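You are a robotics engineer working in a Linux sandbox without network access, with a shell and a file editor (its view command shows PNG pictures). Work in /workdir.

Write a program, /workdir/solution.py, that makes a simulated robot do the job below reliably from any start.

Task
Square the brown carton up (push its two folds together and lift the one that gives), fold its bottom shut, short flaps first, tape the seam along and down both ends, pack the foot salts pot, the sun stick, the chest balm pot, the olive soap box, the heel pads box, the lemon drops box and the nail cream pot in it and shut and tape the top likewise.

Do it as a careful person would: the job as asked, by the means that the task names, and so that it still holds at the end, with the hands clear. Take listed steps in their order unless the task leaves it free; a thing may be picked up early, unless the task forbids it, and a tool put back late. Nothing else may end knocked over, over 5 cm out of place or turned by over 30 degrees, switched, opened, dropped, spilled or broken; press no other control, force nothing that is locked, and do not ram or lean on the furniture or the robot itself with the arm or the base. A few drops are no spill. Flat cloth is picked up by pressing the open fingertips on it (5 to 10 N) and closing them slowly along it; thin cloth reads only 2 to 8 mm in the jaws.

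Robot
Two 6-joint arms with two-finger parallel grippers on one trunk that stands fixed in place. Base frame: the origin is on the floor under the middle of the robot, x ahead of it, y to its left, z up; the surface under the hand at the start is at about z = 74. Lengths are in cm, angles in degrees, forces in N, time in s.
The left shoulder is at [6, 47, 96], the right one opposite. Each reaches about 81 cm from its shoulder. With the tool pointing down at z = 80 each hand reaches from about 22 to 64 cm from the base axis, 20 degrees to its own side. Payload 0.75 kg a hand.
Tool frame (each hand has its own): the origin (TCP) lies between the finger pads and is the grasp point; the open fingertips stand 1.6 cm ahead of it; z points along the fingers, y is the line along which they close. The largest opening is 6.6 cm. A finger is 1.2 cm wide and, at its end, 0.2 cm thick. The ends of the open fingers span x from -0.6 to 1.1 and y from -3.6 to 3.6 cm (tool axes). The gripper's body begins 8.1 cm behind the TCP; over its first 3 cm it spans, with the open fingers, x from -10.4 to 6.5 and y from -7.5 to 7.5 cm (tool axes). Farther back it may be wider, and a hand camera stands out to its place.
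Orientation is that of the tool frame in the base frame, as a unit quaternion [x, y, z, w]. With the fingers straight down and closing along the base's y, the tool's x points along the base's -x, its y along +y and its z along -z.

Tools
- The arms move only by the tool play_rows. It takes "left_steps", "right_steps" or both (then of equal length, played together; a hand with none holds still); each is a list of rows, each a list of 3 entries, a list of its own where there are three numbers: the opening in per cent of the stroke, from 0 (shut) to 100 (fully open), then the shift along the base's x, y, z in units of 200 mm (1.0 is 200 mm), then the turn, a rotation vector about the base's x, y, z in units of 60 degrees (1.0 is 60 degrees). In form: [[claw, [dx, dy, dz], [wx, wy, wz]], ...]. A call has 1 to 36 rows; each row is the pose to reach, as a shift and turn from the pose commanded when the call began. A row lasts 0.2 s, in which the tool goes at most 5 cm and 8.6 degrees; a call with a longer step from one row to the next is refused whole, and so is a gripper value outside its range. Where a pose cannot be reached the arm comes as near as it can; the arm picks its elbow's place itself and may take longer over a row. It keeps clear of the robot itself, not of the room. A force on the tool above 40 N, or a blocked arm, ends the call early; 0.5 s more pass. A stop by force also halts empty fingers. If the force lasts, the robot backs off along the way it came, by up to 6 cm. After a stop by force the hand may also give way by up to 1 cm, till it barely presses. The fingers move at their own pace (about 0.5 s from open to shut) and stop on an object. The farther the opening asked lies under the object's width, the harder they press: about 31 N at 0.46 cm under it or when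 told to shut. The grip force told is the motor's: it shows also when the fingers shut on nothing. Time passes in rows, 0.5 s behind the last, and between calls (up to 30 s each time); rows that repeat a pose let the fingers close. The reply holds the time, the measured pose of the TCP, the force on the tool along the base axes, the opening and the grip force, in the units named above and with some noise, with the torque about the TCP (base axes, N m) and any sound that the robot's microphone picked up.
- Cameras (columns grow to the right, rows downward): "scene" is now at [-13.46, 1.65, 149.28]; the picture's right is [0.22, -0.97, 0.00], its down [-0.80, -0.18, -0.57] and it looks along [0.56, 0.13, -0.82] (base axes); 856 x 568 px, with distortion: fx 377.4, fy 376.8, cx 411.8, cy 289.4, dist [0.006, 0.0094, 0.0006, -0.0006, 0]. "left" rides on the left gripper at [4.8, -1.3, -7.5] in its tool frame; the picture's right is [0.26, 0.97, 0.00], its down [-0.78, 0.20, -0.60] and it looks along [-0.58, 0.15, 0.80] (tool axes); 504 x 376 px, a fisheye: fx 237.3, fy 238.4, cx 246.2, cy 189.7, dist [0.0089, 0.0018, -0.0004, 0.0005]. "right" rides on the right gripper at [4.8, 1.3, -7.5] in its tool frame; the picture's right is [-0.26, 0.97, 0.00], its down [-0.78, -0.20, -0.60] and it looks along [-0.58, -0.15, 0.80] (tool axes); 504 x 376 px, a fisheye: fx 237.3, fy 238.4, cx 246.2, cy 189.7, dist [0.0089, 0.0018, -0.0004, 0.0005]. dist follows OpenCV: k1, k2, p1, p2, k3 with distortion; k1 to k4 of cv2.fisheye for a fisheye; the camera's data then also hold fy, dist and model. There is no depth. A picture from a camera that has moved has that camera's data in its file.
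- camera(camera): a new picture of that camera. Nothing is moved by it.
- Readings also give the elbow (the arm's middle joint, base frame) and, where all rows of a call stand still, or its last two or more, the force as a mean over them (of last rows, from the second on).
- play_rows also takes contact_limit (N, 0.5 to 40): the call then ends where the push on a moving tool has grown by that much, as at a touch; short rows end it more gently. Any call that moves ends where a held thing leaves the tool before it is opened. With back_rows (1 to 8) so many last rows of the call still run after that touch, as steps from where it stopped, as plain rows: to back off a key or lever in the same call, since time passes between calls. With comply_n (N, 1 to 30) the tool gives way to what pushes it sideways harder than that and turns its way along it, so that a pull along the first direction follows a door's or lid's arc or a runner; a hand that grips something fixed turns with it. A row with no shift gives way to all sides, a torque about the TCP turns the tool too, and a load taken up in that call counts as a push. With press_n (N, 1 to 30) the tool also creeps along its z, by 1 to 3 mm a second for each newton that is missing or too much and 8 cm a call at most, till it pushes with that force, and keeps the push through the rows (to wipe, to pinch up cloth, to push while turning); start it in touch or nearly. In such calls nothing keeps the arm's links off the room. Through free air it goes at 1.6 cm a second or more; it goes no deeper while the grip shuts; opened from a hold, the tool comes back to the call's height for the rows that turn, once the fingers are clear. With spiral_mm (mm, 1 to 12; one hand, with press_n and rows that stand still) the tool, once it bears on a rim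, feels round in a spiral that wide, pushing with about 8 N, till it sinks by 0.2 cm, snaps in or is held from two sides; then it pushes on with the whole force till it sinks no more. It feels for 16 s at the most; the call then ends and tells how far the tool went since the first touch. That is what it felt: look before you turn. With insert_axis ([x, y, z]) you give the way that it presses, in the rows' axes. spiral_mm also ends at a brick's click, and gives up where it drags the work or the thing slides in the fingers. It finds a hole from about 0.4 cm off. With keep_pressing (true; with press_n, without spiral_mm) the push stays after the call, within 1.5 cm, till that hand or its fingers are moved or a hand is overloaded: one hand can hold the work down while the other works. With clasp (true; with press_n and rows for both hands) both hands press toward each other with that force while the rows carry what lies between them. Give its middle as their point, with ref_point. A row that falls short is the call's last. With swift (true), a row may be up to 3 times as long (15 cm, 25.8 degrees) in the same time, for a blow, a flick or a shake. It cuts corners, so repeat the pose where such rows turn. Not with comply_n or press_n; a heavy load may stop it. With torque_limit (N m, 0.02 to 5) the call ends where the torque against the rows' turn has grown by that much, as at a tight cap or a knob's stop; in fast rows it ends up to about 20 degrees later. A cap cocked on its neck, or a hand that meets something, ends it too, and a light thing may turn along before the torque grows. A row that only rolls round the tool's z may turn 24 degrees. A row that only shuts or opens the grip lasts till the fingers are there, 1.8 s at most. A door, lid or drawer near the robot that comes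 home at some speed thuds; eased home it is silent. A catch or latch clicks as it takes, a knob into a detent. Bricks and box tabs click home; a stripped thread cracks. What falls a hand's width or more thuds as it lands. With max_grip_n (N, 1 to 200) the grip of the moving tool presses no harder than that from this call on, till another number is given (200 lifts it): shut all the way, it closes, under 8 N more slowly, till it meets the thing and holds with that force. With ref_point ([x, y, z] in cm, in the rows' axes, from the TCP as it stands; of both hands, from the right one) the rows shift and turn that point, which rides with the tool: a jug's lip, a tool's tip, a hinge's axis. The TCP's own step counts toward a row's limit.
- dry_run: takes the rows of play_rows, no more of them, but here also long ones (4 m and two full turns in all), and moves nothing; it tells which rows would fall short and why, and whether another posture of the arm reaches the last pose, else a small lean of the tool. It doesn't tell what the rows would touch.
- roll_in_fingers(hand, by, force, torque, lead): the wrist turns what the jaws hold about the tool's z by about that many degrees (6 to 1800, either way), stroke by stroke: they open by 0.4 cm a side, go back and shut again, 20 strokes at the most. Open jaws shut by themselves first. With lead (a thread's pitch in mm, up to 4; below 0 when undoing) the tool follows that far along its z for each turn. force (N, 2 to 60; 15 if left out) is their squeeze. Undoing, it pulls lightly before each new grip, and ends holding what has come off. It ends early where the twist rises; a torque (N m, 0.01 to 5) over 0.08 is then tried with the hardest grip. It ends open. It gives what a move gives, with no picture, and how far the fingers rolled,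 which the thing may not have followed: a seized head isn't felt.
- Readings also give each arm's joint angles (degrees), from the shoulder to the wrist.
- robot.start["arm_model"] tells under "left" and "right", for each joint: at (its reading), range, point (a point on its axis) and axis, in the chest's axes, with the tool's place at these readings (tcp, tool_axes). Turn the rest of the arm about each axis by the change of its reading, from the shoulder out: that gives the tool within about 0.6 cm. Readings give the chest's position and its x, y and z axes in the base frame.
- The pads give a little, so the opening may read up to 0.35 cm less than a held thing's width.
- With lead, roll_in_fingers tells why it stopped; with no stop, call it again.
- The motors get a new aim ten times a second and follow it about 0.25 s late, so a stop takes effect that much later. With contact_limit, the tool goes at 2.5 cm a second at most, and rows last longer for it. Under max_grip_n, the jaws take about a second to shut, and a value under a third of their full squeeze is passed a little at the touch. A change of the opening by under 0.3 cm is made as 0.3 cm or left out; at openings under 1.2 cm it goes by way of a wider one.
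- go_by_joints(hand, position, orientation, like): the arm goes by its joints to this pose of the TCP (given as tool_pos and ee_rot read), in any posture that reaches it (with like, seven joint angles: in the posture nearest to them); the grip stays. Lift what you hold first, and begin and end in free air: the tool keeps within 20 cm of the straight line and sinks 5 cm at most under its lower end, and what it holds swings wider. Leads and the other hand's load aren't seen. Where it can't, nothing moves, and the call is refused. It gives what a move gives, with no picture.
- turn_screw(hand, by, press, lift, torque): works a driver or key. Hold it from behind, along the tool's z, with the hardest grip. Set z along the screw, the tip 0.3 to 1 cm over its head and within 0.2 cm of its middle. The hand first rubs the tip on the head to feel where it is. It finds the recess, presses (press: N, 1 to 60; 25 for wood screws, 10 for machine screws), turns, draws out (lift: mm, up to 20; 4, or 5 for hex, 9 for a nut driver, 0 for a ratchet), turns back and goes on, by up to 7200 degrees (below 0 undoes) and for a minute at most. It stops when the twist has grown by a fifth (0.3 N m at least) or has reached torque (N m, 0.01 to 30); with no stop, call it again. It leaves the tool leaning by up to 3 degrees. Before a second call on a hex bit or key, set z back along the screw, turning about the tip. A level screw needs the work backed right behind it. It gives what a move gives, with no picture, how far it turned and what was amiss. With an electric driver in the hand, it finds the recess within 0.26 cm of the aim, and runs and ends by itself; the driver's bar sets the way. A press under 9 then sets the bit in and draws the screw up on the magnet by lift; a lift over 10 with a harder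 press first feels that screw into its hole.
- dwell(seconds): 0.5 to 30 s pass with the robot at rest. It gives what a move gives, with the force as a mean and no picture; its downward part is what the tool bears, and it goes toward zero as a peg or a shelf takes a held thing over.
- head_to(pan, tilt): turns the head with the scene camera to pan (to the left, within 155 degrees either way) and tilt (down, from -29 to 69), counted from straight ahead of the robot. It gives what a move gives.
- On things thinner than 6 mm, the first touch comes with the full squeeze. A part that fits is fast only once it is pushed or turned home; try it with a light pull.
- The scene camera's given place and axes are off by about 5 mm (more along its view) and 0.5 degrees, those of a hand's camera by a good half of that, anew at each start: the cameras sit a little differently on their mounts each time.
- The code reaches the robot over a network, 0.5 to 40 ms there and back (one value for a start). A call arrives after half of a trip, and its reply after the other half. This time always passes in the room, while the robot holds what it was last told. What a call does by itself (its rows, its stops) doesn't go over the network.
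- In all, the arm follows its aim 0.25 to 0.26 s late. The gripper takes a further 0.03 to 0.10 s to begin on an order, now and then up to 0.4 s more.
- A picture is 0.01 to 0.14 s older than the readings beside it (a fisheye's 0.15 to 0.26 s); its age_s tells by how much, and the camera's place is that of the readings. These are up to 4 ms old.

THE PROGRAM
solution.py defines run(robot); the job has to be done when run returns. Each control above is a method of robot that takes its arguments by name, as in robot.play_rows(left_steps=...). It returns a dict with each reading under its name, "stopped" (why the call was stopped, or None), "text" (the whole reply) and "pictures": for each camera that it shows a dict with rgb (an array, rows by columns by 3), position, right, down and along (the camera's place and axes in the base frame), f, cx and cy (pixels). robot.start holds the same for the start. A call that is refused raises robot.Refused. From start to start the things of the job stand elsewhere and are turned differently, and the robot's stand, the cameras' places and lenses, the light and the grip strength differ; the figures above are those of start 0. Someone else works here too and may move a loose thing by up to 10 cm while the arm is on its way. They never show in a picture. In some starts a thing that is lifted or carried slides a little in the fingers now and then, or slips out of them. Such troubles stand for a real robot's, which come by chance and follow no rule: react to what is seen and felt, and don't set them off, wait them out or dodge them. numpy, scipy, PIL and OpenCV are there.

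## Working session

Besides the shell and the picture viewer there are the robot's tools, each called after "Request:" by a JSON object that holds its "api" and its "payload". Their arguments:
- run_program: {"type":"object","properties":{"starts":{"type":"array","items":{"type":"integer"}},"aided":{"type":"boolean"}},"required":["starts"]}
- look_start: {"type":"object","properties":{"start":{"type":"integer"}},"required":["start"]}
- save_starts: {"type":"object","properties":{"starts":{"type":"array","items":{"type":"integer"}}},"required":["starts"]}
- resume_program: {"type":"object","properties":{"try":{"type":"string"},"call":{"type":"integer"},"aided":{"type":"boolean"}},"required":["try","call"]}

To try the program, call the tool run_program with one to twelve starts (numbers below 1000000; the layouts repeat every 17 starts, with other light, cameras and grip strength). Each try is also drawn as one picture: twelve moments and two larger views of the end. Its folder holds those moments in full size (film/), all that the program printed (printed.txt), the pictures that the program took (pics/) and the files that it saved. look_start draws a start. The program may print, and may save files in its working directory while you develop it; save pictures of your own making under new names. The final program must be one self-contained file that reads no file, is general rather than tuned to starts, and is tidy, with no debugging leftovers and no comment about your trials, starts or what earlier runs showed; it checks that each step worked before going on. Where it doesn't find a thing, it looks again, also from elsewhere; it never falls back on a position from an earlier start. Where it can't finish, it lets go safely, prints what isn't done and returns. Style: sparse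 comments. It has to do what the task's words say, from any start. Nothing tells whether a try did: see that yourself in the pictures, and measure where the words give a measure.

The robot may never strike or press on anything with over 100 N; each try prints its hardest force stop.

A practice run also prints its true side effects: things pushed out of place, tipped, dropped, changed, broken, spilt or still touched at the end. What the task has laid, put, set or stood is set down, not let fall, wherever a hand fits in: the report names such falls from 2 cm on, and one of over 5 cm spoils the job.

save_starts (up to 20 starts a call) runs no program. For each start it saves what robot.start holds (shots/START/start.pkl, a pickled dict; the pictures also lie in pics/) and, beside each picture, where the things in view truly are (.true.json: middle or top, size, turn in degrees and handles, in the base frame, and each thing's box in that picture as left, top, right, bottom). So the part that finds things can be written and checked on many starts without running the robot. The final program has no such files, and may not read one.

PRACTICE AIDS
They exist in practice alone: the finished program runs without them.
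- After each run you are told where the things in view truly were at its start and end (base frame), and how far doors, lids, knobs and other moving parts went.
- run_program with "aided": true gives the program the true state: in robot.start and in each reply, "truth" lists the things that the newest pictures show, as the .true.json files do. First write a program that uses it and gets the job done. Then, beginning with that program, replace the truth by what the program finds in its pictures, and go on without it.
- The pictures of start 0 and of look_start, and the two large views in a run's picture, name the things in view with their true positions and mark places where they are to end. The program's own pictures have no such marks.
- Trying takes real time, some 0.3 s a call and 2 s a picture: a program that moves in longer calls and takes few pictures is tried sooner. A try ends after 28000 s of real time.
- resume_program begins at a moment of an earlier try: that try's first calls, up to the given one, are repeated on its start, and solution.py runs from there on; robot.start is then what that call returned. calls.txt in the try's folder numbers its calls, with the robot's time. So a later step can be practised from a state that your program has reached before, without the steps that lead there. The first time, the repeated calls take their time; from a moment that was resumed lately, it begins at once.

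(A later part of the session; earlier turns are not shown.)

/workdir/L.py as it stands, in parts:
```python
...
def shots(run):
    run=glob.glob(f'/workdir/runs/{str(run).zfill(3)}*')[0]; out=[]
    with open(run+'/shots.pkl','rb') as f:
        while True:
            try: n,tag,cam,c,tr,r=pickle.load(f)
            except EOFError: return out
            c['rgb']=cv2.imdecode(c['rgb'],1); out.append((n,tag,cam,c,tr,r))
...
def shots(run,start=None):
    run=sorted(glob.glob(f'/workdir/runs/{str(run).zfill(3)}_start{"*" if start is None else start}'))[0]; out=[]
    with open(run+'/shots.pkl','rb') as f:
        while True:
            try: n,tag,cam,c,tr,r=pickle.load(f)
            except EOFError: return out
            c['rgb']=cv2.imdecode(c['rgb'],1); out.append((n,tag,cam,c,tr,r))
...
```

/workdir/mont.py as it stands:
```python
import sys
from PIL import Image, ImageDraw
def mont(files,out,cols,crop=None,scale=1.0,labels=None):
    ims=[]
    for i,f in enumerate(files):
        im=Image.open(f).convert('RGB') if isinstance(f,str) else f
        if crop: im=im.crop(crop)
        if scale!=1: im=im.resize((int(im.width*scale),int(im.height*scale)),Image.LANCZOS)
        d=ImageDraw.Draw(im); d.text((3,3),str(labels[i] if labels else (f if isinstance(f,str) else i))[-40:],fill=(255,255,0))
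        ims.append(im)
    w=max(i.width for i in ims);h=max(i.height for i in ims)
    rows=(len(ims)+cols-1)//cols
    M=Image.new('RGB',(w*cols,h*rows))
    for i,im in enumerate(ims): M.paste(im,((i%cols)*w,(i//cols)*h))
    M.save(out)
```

Request:
{"api": "run_program", "payload": {"starts": [2,13,16], "aided": true}}

```text
start 2: the program ran to its end; ended at 334 s after 229 calls; force stops 0; side effects: none; picture: runs/064_start2/film.png
truly, at the start (base frame, cm): foot salts pot middle [58.5, 2.2, 77.9], turned 83.0 degrees; brown carton inside top [33.0, 1.0, 82.7], turned -90.0 degrees; sun stick middle [53.9, -34.2, 78.8], turned -14.0 degrees; chest balm pot middle [51.5, 26.4, 77.0], turned 97.0 degrees; olive soap box middle [30.3, 26.1, 78.6], turned 143.0 degrees; heel pads box middle [57.8, -24.8, 77.2], turned -108.0 degrees; lemon drops box middle [27.2, -32.7, 77.9], turned -98.0 degrees; nail cream pot middle [37.4, 28.8, 77.4], turned -21.0 degrees; brown carton back wall middle [37.5, -14.0, 76.0], turned to 178.0 degrees (shut 90.0, open 0.0); brown carton back bottom flap middle [28.6, -14.0, 76.0], turned to 0.0 degrees (shut 90.0, open 0.0); packing board middle [37.5, -6.5, 74.4], turned -90.0 degrees; brown carton back top flap middle [46.4, -14.0, 76.0], turned to 0.0 degrees (shut 90.0, open 0.0); brown carton front bottom flap middle [28.6, 1.0, 75.1], turned to 0.0 degrees (shut 90.0, open 0.0); brown carton left wall middle [37.5, 4.5, 75.7], turned to 2.0 degrees (shut 90.0, open 0.0); brown carton left bottom flap middle [29.0, 4.5, 75.7], turned to 0.0 degrees (shut 90.0, open 0.0); brown carton front top flap middle [46.4, 1.0, 75.1], turned to 0.0 degrees (shut 90.0, open 0.0)
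truly, at the end (base frame, cm): foot salts pot middle [53.8, 32.3, 78.6], turned 47.0 degrees; brown carton inside top [33.0, 1.0, 82.7], turned -90.0 degrees; sun stick middle [50.2, -57.7, 77.9], turned -104.0 degrees; chest balm pot middle [32.7, 35.4, 77.0], turned -173.0 degrees; olive soap box middle [49.6, 45.2, 77.7], turned 180.0 degrees; heel pads box middle [26.6, -58.0, 77.5], turned 93.0 degrees; lemon drops box middle [42.8, -57.8, 77.0], turned -180.0 degrees; nail cream pot middle [42.6, 35.3, 77.4], turned 159.0 degrees; red tape gun middle [38.8, -45.5, 77.8], turned 0.0 degrees; brown carton right bottom flap middle [29.0, -17.5, 75.3], turned to -0.0 degrees (shut 90.0, open 0.0); brown carton right wall middle [37.5, -17.5, 75.3], turned to 2.0 degrees (shut 90.0, open 0.0); brown carton back bottom flap middle [28.6, -14.0, 76.0], turned to 0.0 degrees (shut 90.0, open 0.0); brown carton back wall middle [37.5, -14.0, 76.0], turned to 178.0 degrees (shut 90.0, open 0.0); brown carton back top flap middle [46.4, -14.0, 76.0], turned to 0.0 degrees (shut 90.0, open 0.0)
truly, parts that move: brown carton back wall turns from 90 (shut) to 0 (open) degrees: 178 at the start, 178 to 178 on the way, 178 at the end; brown carton back bottom flap turns from 90 (shut) to 0 (open) degrees: 0 at the start, 0 to 0 on the way, 0 at the end; brown carton back top flap turns from 90 (shut) to 0 (open) degrees: 0 at the start, 0 to 0 on the way, 0 at the end; brown carton front bottom flap turns from 90 (shut) to 0 (open) degrees: 0 at the start, 0 to 0 on the way, 0 at the end; brown carton left wall turns from 90 (shut) to 0 (open) degrees: 2 at the start, 2 to 2 on the way, 2 at the end; brown carton left bottom flap turns from 90 (shut) to 0 (open) degrees: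 0 at the start, 0 to 0 on the way, 0 at the end; brown carton front top flap turns from 90 (shut) to 0 (open) degrees: 0 at the start, 0 to 0 on the way, 0 at the end; brown carton left top flap turns from 90 (shut) to 0 (open) degrees: 0 at the start, 0 to 0 on the way, 0 at the end
68 96s inspect True foot (58.1,2.4,77.9) t52 err(-0.4,0.2,-0.0) t55
78 110s take foot left w2.1 z(0.4,-0.4,-0.9) o4.36
87 123s set_down foot (49.6,35.7,78.7) t0 err(-4.
95 134s inspect True sun  (53.9,-34.2,78.8) t0 err(-0.0,-0.0,0.0) t0
102 145s take sun  right w4.3 z(0.0,0.0,-1.0) o3.26
110 156s set_down sun  (50.7,-57.8,77.9) t0 err(0.
116 164s inspect True ches (50.9,26.8,77.0) t0 err(-0.6,0.4,0.0) t0
124 173s take ches left w3.6 z(-0.0,0.0,-1.0) o4.67
131 183s set_down ches (31.6,35.5,77.0) t0 err(-1.
137 190s inspect True nail (36.7,28.9,77.4) t0 err(-0.7,0.1,0.0) t0
144 202s take nail left w4.1 z(0.0,-0.0,-1.0) o3.74
151 215s set_down nail (41.6,35.6,77.4) t0 err(-1.
157 222s inspect True oliv (29.6,26.2,78.7) t0 err(-0.7,0.1,0.1) t0
164 234s take oliv left w4.7 z(0.0,0.0,-1.0) o2.96
172 244s set_down oliv (49.5,45.2,77.8) t0 err(-0.
178 252s inspect True lemo (27.1,-32.9,77.9) t0 err(-0.1,-0.2,0.0) t0
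186 262s take lemo right w4.0 z(-0.0,-0.0,-1.0) o3.12
193 272s set_down lemo (42.7,-57.9,77.0) t0 err(-0
202 287s inspect False heel (40.4,36.5,77.7) t86 err(-17.4,61.3,0.5) t53
213 303s inspect True heel (57.8,-24.9,77.3) t51 err(-0.0,-0.1,0.1) t53
220 315s take heel right w2.3 z(0.1,-0.1,-1.0) o4.91
226 327s set_down heel (26.7,-58.1,77.5) t0 err(0.
foot (53.4,32.6,78.7) t0 err(-0.4,0.3,0.1) t0
sun  (50.2,-57.6,77.9) t0 err(-0.0,0.1,0.0) t0
ches (32.3,35.6,77.0) t0 err(-0.4,0.2,0.0) t0
oliv (48.9,45.5,77.8) t0 err(-0.7,0.3,0.0) t0
heel (27.1,-58.7,76.9) t88 err(0.5,-0.7,-0.6) t0
lemo (42.9,-57.8,77.0) t0 err(0.1,-0.0,0.0) t0
nail (42.3,35.7,77.1) t89 err(-0.3,0.4,-0.3) t0

start 13: the program crashed; ended at 100 s after 72 calls; force stops 0; side effects: pk pads is still touched; picture: runs/064_start13/film.png
truly, at the start (base frame, cm): foot salts pot middle [48.1, 21.2, 78.6], turned -136.0 degrees; brown carton inside top [32.7, 5.1, 82.7], turned -90.0 degrees; sun stick middle [57.5, -7.2, 76.8], turned -108.0 degrees; chest balm pot middle [47.1, 31.7, 77.0], turned -175.0 degrees; olive soap box middle [39.3, 19.7, 78.6], turned 123.0 degrees; heel pads box middle [68.1, -26.4, 77.5], turned -40.0 degrees; lemon drops box middle [30.7, -26.7, 77.9], turned -137.0 degrees; nail cream pot middle [27.2, 28.2, 77.4], turned 122.0 degrees; brown carton back wall middle [37.0, -9.9, 76.0], turned to 178.0 degrees (shut 90.0, open 0.0); brown carton back bottom flap middle [28.1, -9.8, 76.0], turned to 0.0 degrees (shut 90.0, open 0.0); packing board middle [37.1, -2.4, 74.4], turned -90.0 degrees; brown carton left wall middle [37.2, 8.6, 75.7], turned to 2.0 degrees (shut 90.0, open 0.0); brown carton back top flap middle [45.9, -9.9, 76.0], turned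 to 0.0 degrees (shut 90.0, open 0.0); brown carton left top flap middle [45.7, 8.6, 75.7], turned to 0.0 degrees (shut 90.0, open 0.0); brown carton left bottom flap middle [28.7, 8.7, 75.7], turned to 0.0 degrees (shut 90.0, open 0.0); brown carton front bottom flap middle [28.3, 5.2, 75.1], turned to 0.0 degrees (shut 90.0, open 0.0)
truly, at the end (base frame, cm): brown carton middle [37.1, 5.1, 75.1], turned -90.0 degrees; foot salts pot middle [48.1, 21.2, 78.6], turned -136.0 degrees; brown carton inside top [32.7, 5.1, 82.7], turned -90.0 degrees; sun stick middle [57.5, -7.2, 76.8], turned -108.0 degrees; chest balm pot middle [47.1, 31.7, 77.0], turned -175.0 degrees; olive soap box middle [39.3, 19.7, 78.6], turned 123.0 degrees; heel pads box middle [57.4, -52.8, 81.2], turned -85.0 degrees; lemon drops box middle [30.7, -26.7, 77.9], turned -137.0 degrees; nail cream pot middle [27.2, 28.2, 77.4], turned 122.0 degrees; red tape gun middle [38.1, -41.4, 77.8], turned 0.0 degrees; brown carton back top flap middle [45.9, -9.9, 76.0], turned to 0.0 degrees (shut 90.0, open 0.0); brown carton left bottom flap middle [28.7, 8.7, 75.7], turned to 0.0 degrees (shut 90.0, open 0.0)
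truly, parts that move: brown carton back wall turns from 90 (shut) to 0 (open) degrees: 178 at the start, 178 to 178 on the way, 178 at the end; brown carton back bottom flap turns from 90 (shut) to 0 (open) degrees: 0 at the start, 0 to 0 on the way, 0 at the end; brown carton left wall turns from 90 (shut) to 0 (open) degrees: 2 at the start, 2 to 2 on the way, 2 at the end; brown carton back top flap turns from 90 (shut) to 0 (open) degrees: 0 at the start, 0 to 0 on the way, 0 at the end; brown carton left top flap turns from 90 (shut) to 0 (open) degrees: 0 at the start, 0 to 0 on the way, 0 at the end; brown carton left bottom flap turns from 90 (shut) to 0 (open) degrees: 0 at the start, 0 to 0 on the way, 0 at the end; brown carton front bottom flap turns from 90 (shut) to 0 (open) degrees: 0 at the start, 0 to 0 on the way, 0 at the end; brown carton front top flap turns from 90 (shut) to 0 (open) degrees: 0 at the start, 0 to 0 on the way, 0 at the end
63 88s inspect True heel (69.0,-25.2,77.5) t0 err(0.9,1.2,0.0) t0
70 96s take heel right w3.3 z(0.4,0.6,-0.7) o4.88
Traceback (most recent call last):
  File "solution.py", line 1336, in run
    j.clear_bench(); save(j,'clear'); print(*[terr(j,it) for it in j.items],sep='\n')
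    ~~~~~~~~~~~~~^^
  File "solution.py", line 1256, in clear_bench
    self.store(item)
    ~~~~~~~~~~^^^^^^
  File "solution.py", line 1238, in store
    self.set_down(item, move)
    ~~~~~~~~~~~~~^^^^^^^^^^^^
  File "solution.py", line 1329, in g
    r=f(s,*a,**k); print(s.body.robot.n,f"{s.body.robot.last['time_s']:.0f}s",name,after(s,r,*a),*s.body.sounds); s.body.sounds=[]; return r
  File "solution.py", line 1198, in set_down
    body.travel(arm, above, [down])
    ~~~~~~~~~~~^^^^^^^^^^^^^^^^^^^^
  File "solution.py", line 532, in travel
    if not self.along(arm, way, grip):
           ~~~~~~~~~~^^^^^^^^^^^^^^^^
  File "solution.py", line 545, in along
    if (poses and not self.move(arm, poses)) or not self.hop(arm, q):
                                                    ~~~~~~~~^^^^^^^^
  File "solution.py", line 489, in hop
    done = self.take(self.robot.go_by_joints(hand=arm.side, position=p.tolist(), like=np.insert(q, 2, 0).tolist(),
                     ~~~~~~~~~~~~~~~~~~~~~~~^^^^^^^^^^^^^^^^^^^^^^^^^^^^^^^^^^^^^^^^^^^^^^^^^^^^^^^^^^^^^^^^^^^^^^
  File "solution.py", line 1279, in g
    r = f(**a); s.n += 1; s.note(r)
Refused: it found no way there; nothing moved

start 16: the program ran to its end; ended at 319 s after 224 calls; force stops 0; side effects: none; picture: runs/064_start16/film.png
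truly, at the start (base frame, cm): foot salts pot middle [64.9, 20.9, 76.2], turned 83.0 degrees; brown carton inside top [38.0, 1.0, 82.7], turned -90.0 degrees; sun stick middle [65.3, -14.8, 75.7], turned -92.0 degrees; chest balm pot middle [59.3, -4.7, 77.0], turned -84.0 degrees; olive soap box middle [44.5, 25.8, 78.6], turned -173.0 degrees; heel pads box middle [53.6, -30.3, 78.4], turned 52.0 degrees; lemon drops box middle [30.8, -34.2, 77.9], turned 11.0 degrees; nail cream pot middle [35.2, 22.0, 77.4], turned 6.0 degrees; brown carton back wall middle [42.5, -14.0, 76.0], turned to 178.0 degrees (shut 90.0, open 0.0); brown carton back bottom flap middle [33.6, -14.0, 76.0], turned to 0.0 degrees (shut 90.0, open 0.0); brown carton back top flap middle [51.4, -14.0, 76.0], turned to 0.0 degrees (shut 90.0, open 0.0); packing board middle [42.5, -6.5, 74.4], turned -90.0 degrees; brown carton front bottom flap middle [33.6, 1.0, 75.1], turned to 0.0 degrees (shut 90.0, open 0.0); brown carton left bottom flap middle [34.0, 4.5, 75.7], turned to 0.0 degrees (shut 90.0, open 0.0); brown carton left wall middle [42.5, 4.5, 75.7], turned to 2.0 degrees (shut 90.0, open 0.0); brown carton front top flap middle [51.4, 1.0, 75.1], turned to 0.0 degrees (shut 90.0, open 0.0)
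truly, at the end (base frame, cm): brown carton middle [42.5, 1.0, 75.1], turned -90.0 degrees; foot salts pot middle [54.0, 34.9, 78.6], turned -97.0 degrees; brown carton inside top [38.0, 1.0, 82.7], turned -90.0 degrees; sun stick middle [53.8, -58.0, 77.9], turned 159.0 degrees; chest balm pot middle [46.0, -57.8, 76.1], turned -111.0 degrees; olive soap box middle [45.8, 35.4, 78.6], turned 1.0 degrees; heel pads box middle [35.5, -58.0, 77.5], turned 0.0 degrees; lemon drops box middle [28.0, -57.9, 77.0], turned 1.0 degrees; nail cream pot middle [37.6, 35.3, 77.4], turned 126.0 degrees; red tape gun middle [43.8, -45.5, 77.8], turned 0.0 degrees; brown carton right bottom flap middle [34.0, -17.5, 75.3], turned to -0.0 degrees (shut 90.0, open 0.0); brown carton back bottom flap middle [33.6, -14.0, 76.0], turned to 0.0 degrees (shut 90.0, open 0.0); brown carton back wall middle [42.5, -14.0, 76.0], turned to 178.0 degrees (shut 90.0, open 0.0)
truly, parts that move: brown carton back wall turns from 90 (shut) to 0 (open) degrees: 178 at the start, 178 to 178 on the way, 178 at the end; brown carton back bottom flap turns from 90 (shut) to 0 (open) degrees: 0 at the start, 0 to 0 on the way, 0 at the end; brown carton back top flap turns from 90 (shut) to 0 (open) degrees: 0 at the start, 0 to 0 on the way, 0 at the end; brown carton front bottom flap turns from 90 (shut) to 0 (open) degrees: 0 at the start, 0 to 0 on the way, 0 at the end; brown carton left bottom flap turns from 90 (shut) to 0 (open) degrees: 0 at the start, 0 to 0 on the way, 0 at the end; brown carton left wall turns from 90 (shut) to 0 (open) degrees: 2 at the start, 2 to 2 on the way, 2 at the end; brown carton front top flap turns from 90 (shut) to 0 (open) degrees: 0 at the start, 0 to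 0 on the way, 0 at the end; brown carton right bottom flap turns from 90 (shut) to 0 (open) degrees: -0 at the start, -0 to -0 on the way, -0 at the end
66 90s inspect True foot (65.0,20.9,76.3) t89 err(0.1,0.0,0.1) t89
75 102s take foot left w3.0 z(0.7,-0.1,-0.7) o4.33
84 118s set_down foot (53.6,35.4,78.7) t0 err(-0.
95 137s inspect True sun  (65.4,-15.1,75.6) t90 err(0.1,-0.3,-0.1) t89
104 153s take sun  right w1.9 z(0.5,-0.1,-0.9) o3.28
113 167s set_down sun  (53.6,-58.1,77.9) t0 err(-0
121 176s inspect True ches (59.4,-4.8,77.0) t0 err(0.1,-0.1,0.0) t0
129 187s take ches right w2.8 z(0.4,0.2,-0.9) o4.88
136 200s set_down ches (45.6,-58.1,76.1) t0 err(-0
142 207s inspect True heel (53.9,-30.3,78.4) t0 err(0.3,0.0,0.0) t0
150 217s take heel right w4.3 z(0.0,0.0,-1.0) o2.69
157 228s set_down heel (35.6,-58.1,77.5) t0 err(0.
163 235s inspect True oliv (44.6,25.6,78.7) t0 err(0.1,-0.2,0.1) t0
171 248s take oliv left w4.4 z(0.0,-0.0,-1.0) o2.96
178 260s set_down oliv (45.6,35.4,78.7) t0 err(-0.
184 267s inspect True nail (35.3,21.8,77.4) t0 err(0.1,-0.2,0.0) t0
192 278s take nail left w4.4 z(0.0,-0.0,-1.0) o3.78
199 288s set_down nail (37.6,35.4,77.4) t0 err(0.0
205 295s inspect True lemo (30.9,-34.5,77.9) t0 err(0.1,-0.3,0.0) t0
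213 306s take lemo right w4.2 z(0.0,0.0,-1.0) o3.12
221 316s set_down lemo (27.6,-58.1,77.0) t0 err(-0
foot (55.6,35.6,77.3) t89 err(1.6,0.7,-1.3) t180
sun  (58.6,-61.9,75.7) t90 err(4.8,-3.9,-2.2) t180
ches (46.5,-58.1,76.1) t0 err(0.5,-0.3,0.0) t0
oliv (46.0,35.3,78.7) t0 err(0.2,-0.1,0.1) t0
heel (36.0,-58.2,77.5) t0 err(0.5,-0.2,0.0) t0
lemo (28.6,-58.2,77.0) t0 err(0.6,-0.3,0.0) t0
nail (38.2,35.5,77.0) t90 err(0.6,0.2,-0.4) t0
```

```bash
cd /workdir && tail -5 runs/064_start13/calls.txt | cut -c1-600; ls runs/064_start13; python - <<'E'
from L import *
S=shots(64,13); print(S[-1][5])
E
```

```text
67 91.3 s camera
68 93.3 s play_rows
69 95.2 s play_rows
70 96.3 s play_rows
71 99.7 s play_rows
calls.txt
ck_ready.pkl
film
film.png
pics
printed.txt
shots.pkl
solution.py
{'stopped': None, 'time_s': 91.3, 'left_tool_pos': [31.62, 40.28, 107.54], 'left_ee_rot': [-0.002, 1.0, 0.001, 0.003], 'left_ft_force': [-1.0, 0.7, -0.2], 'left_wrist_torque': [0.07, 0.14, -0.02], 'left_opening': 6.6, 'left_grip_force': 0.2, 'left_joint angles': [14.8, -18.0, 0.0, 105.9, -0.2, 91.8, 15.0], 'left_elbow': [2.51, 47.89, 126.42], 'right_tool_pos': [64.28, -30.02, 83.41], 'right_ee_rot': [-0.415, 0.833, 0.175, 0.323], 'right_ft_force': [-0.7, -1.2, -4.6], 'right_wrist_torque': [-0.05, -0.12, -0.19], 'right_opening': 6.6, 'right_grip_force': 0.0, 'right_joint angles': [6.6, 43.9, 0.0, 77.2, 52.4, 39.9, -82.3], 'right_elbow': [30.9, -44.08, 113.49], "right joints allow a turn about the tool's z of": [250.0, -90.0], 'chest position': [-0.01, 0.02, 96.0], 'chest axes': [[1.0, 0.0, 0.0], [0.0, 1.0, 0.0], [0.0, 0.0, 1.0]], 'head pan, tilt': [-0.1, 50.0]}
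```

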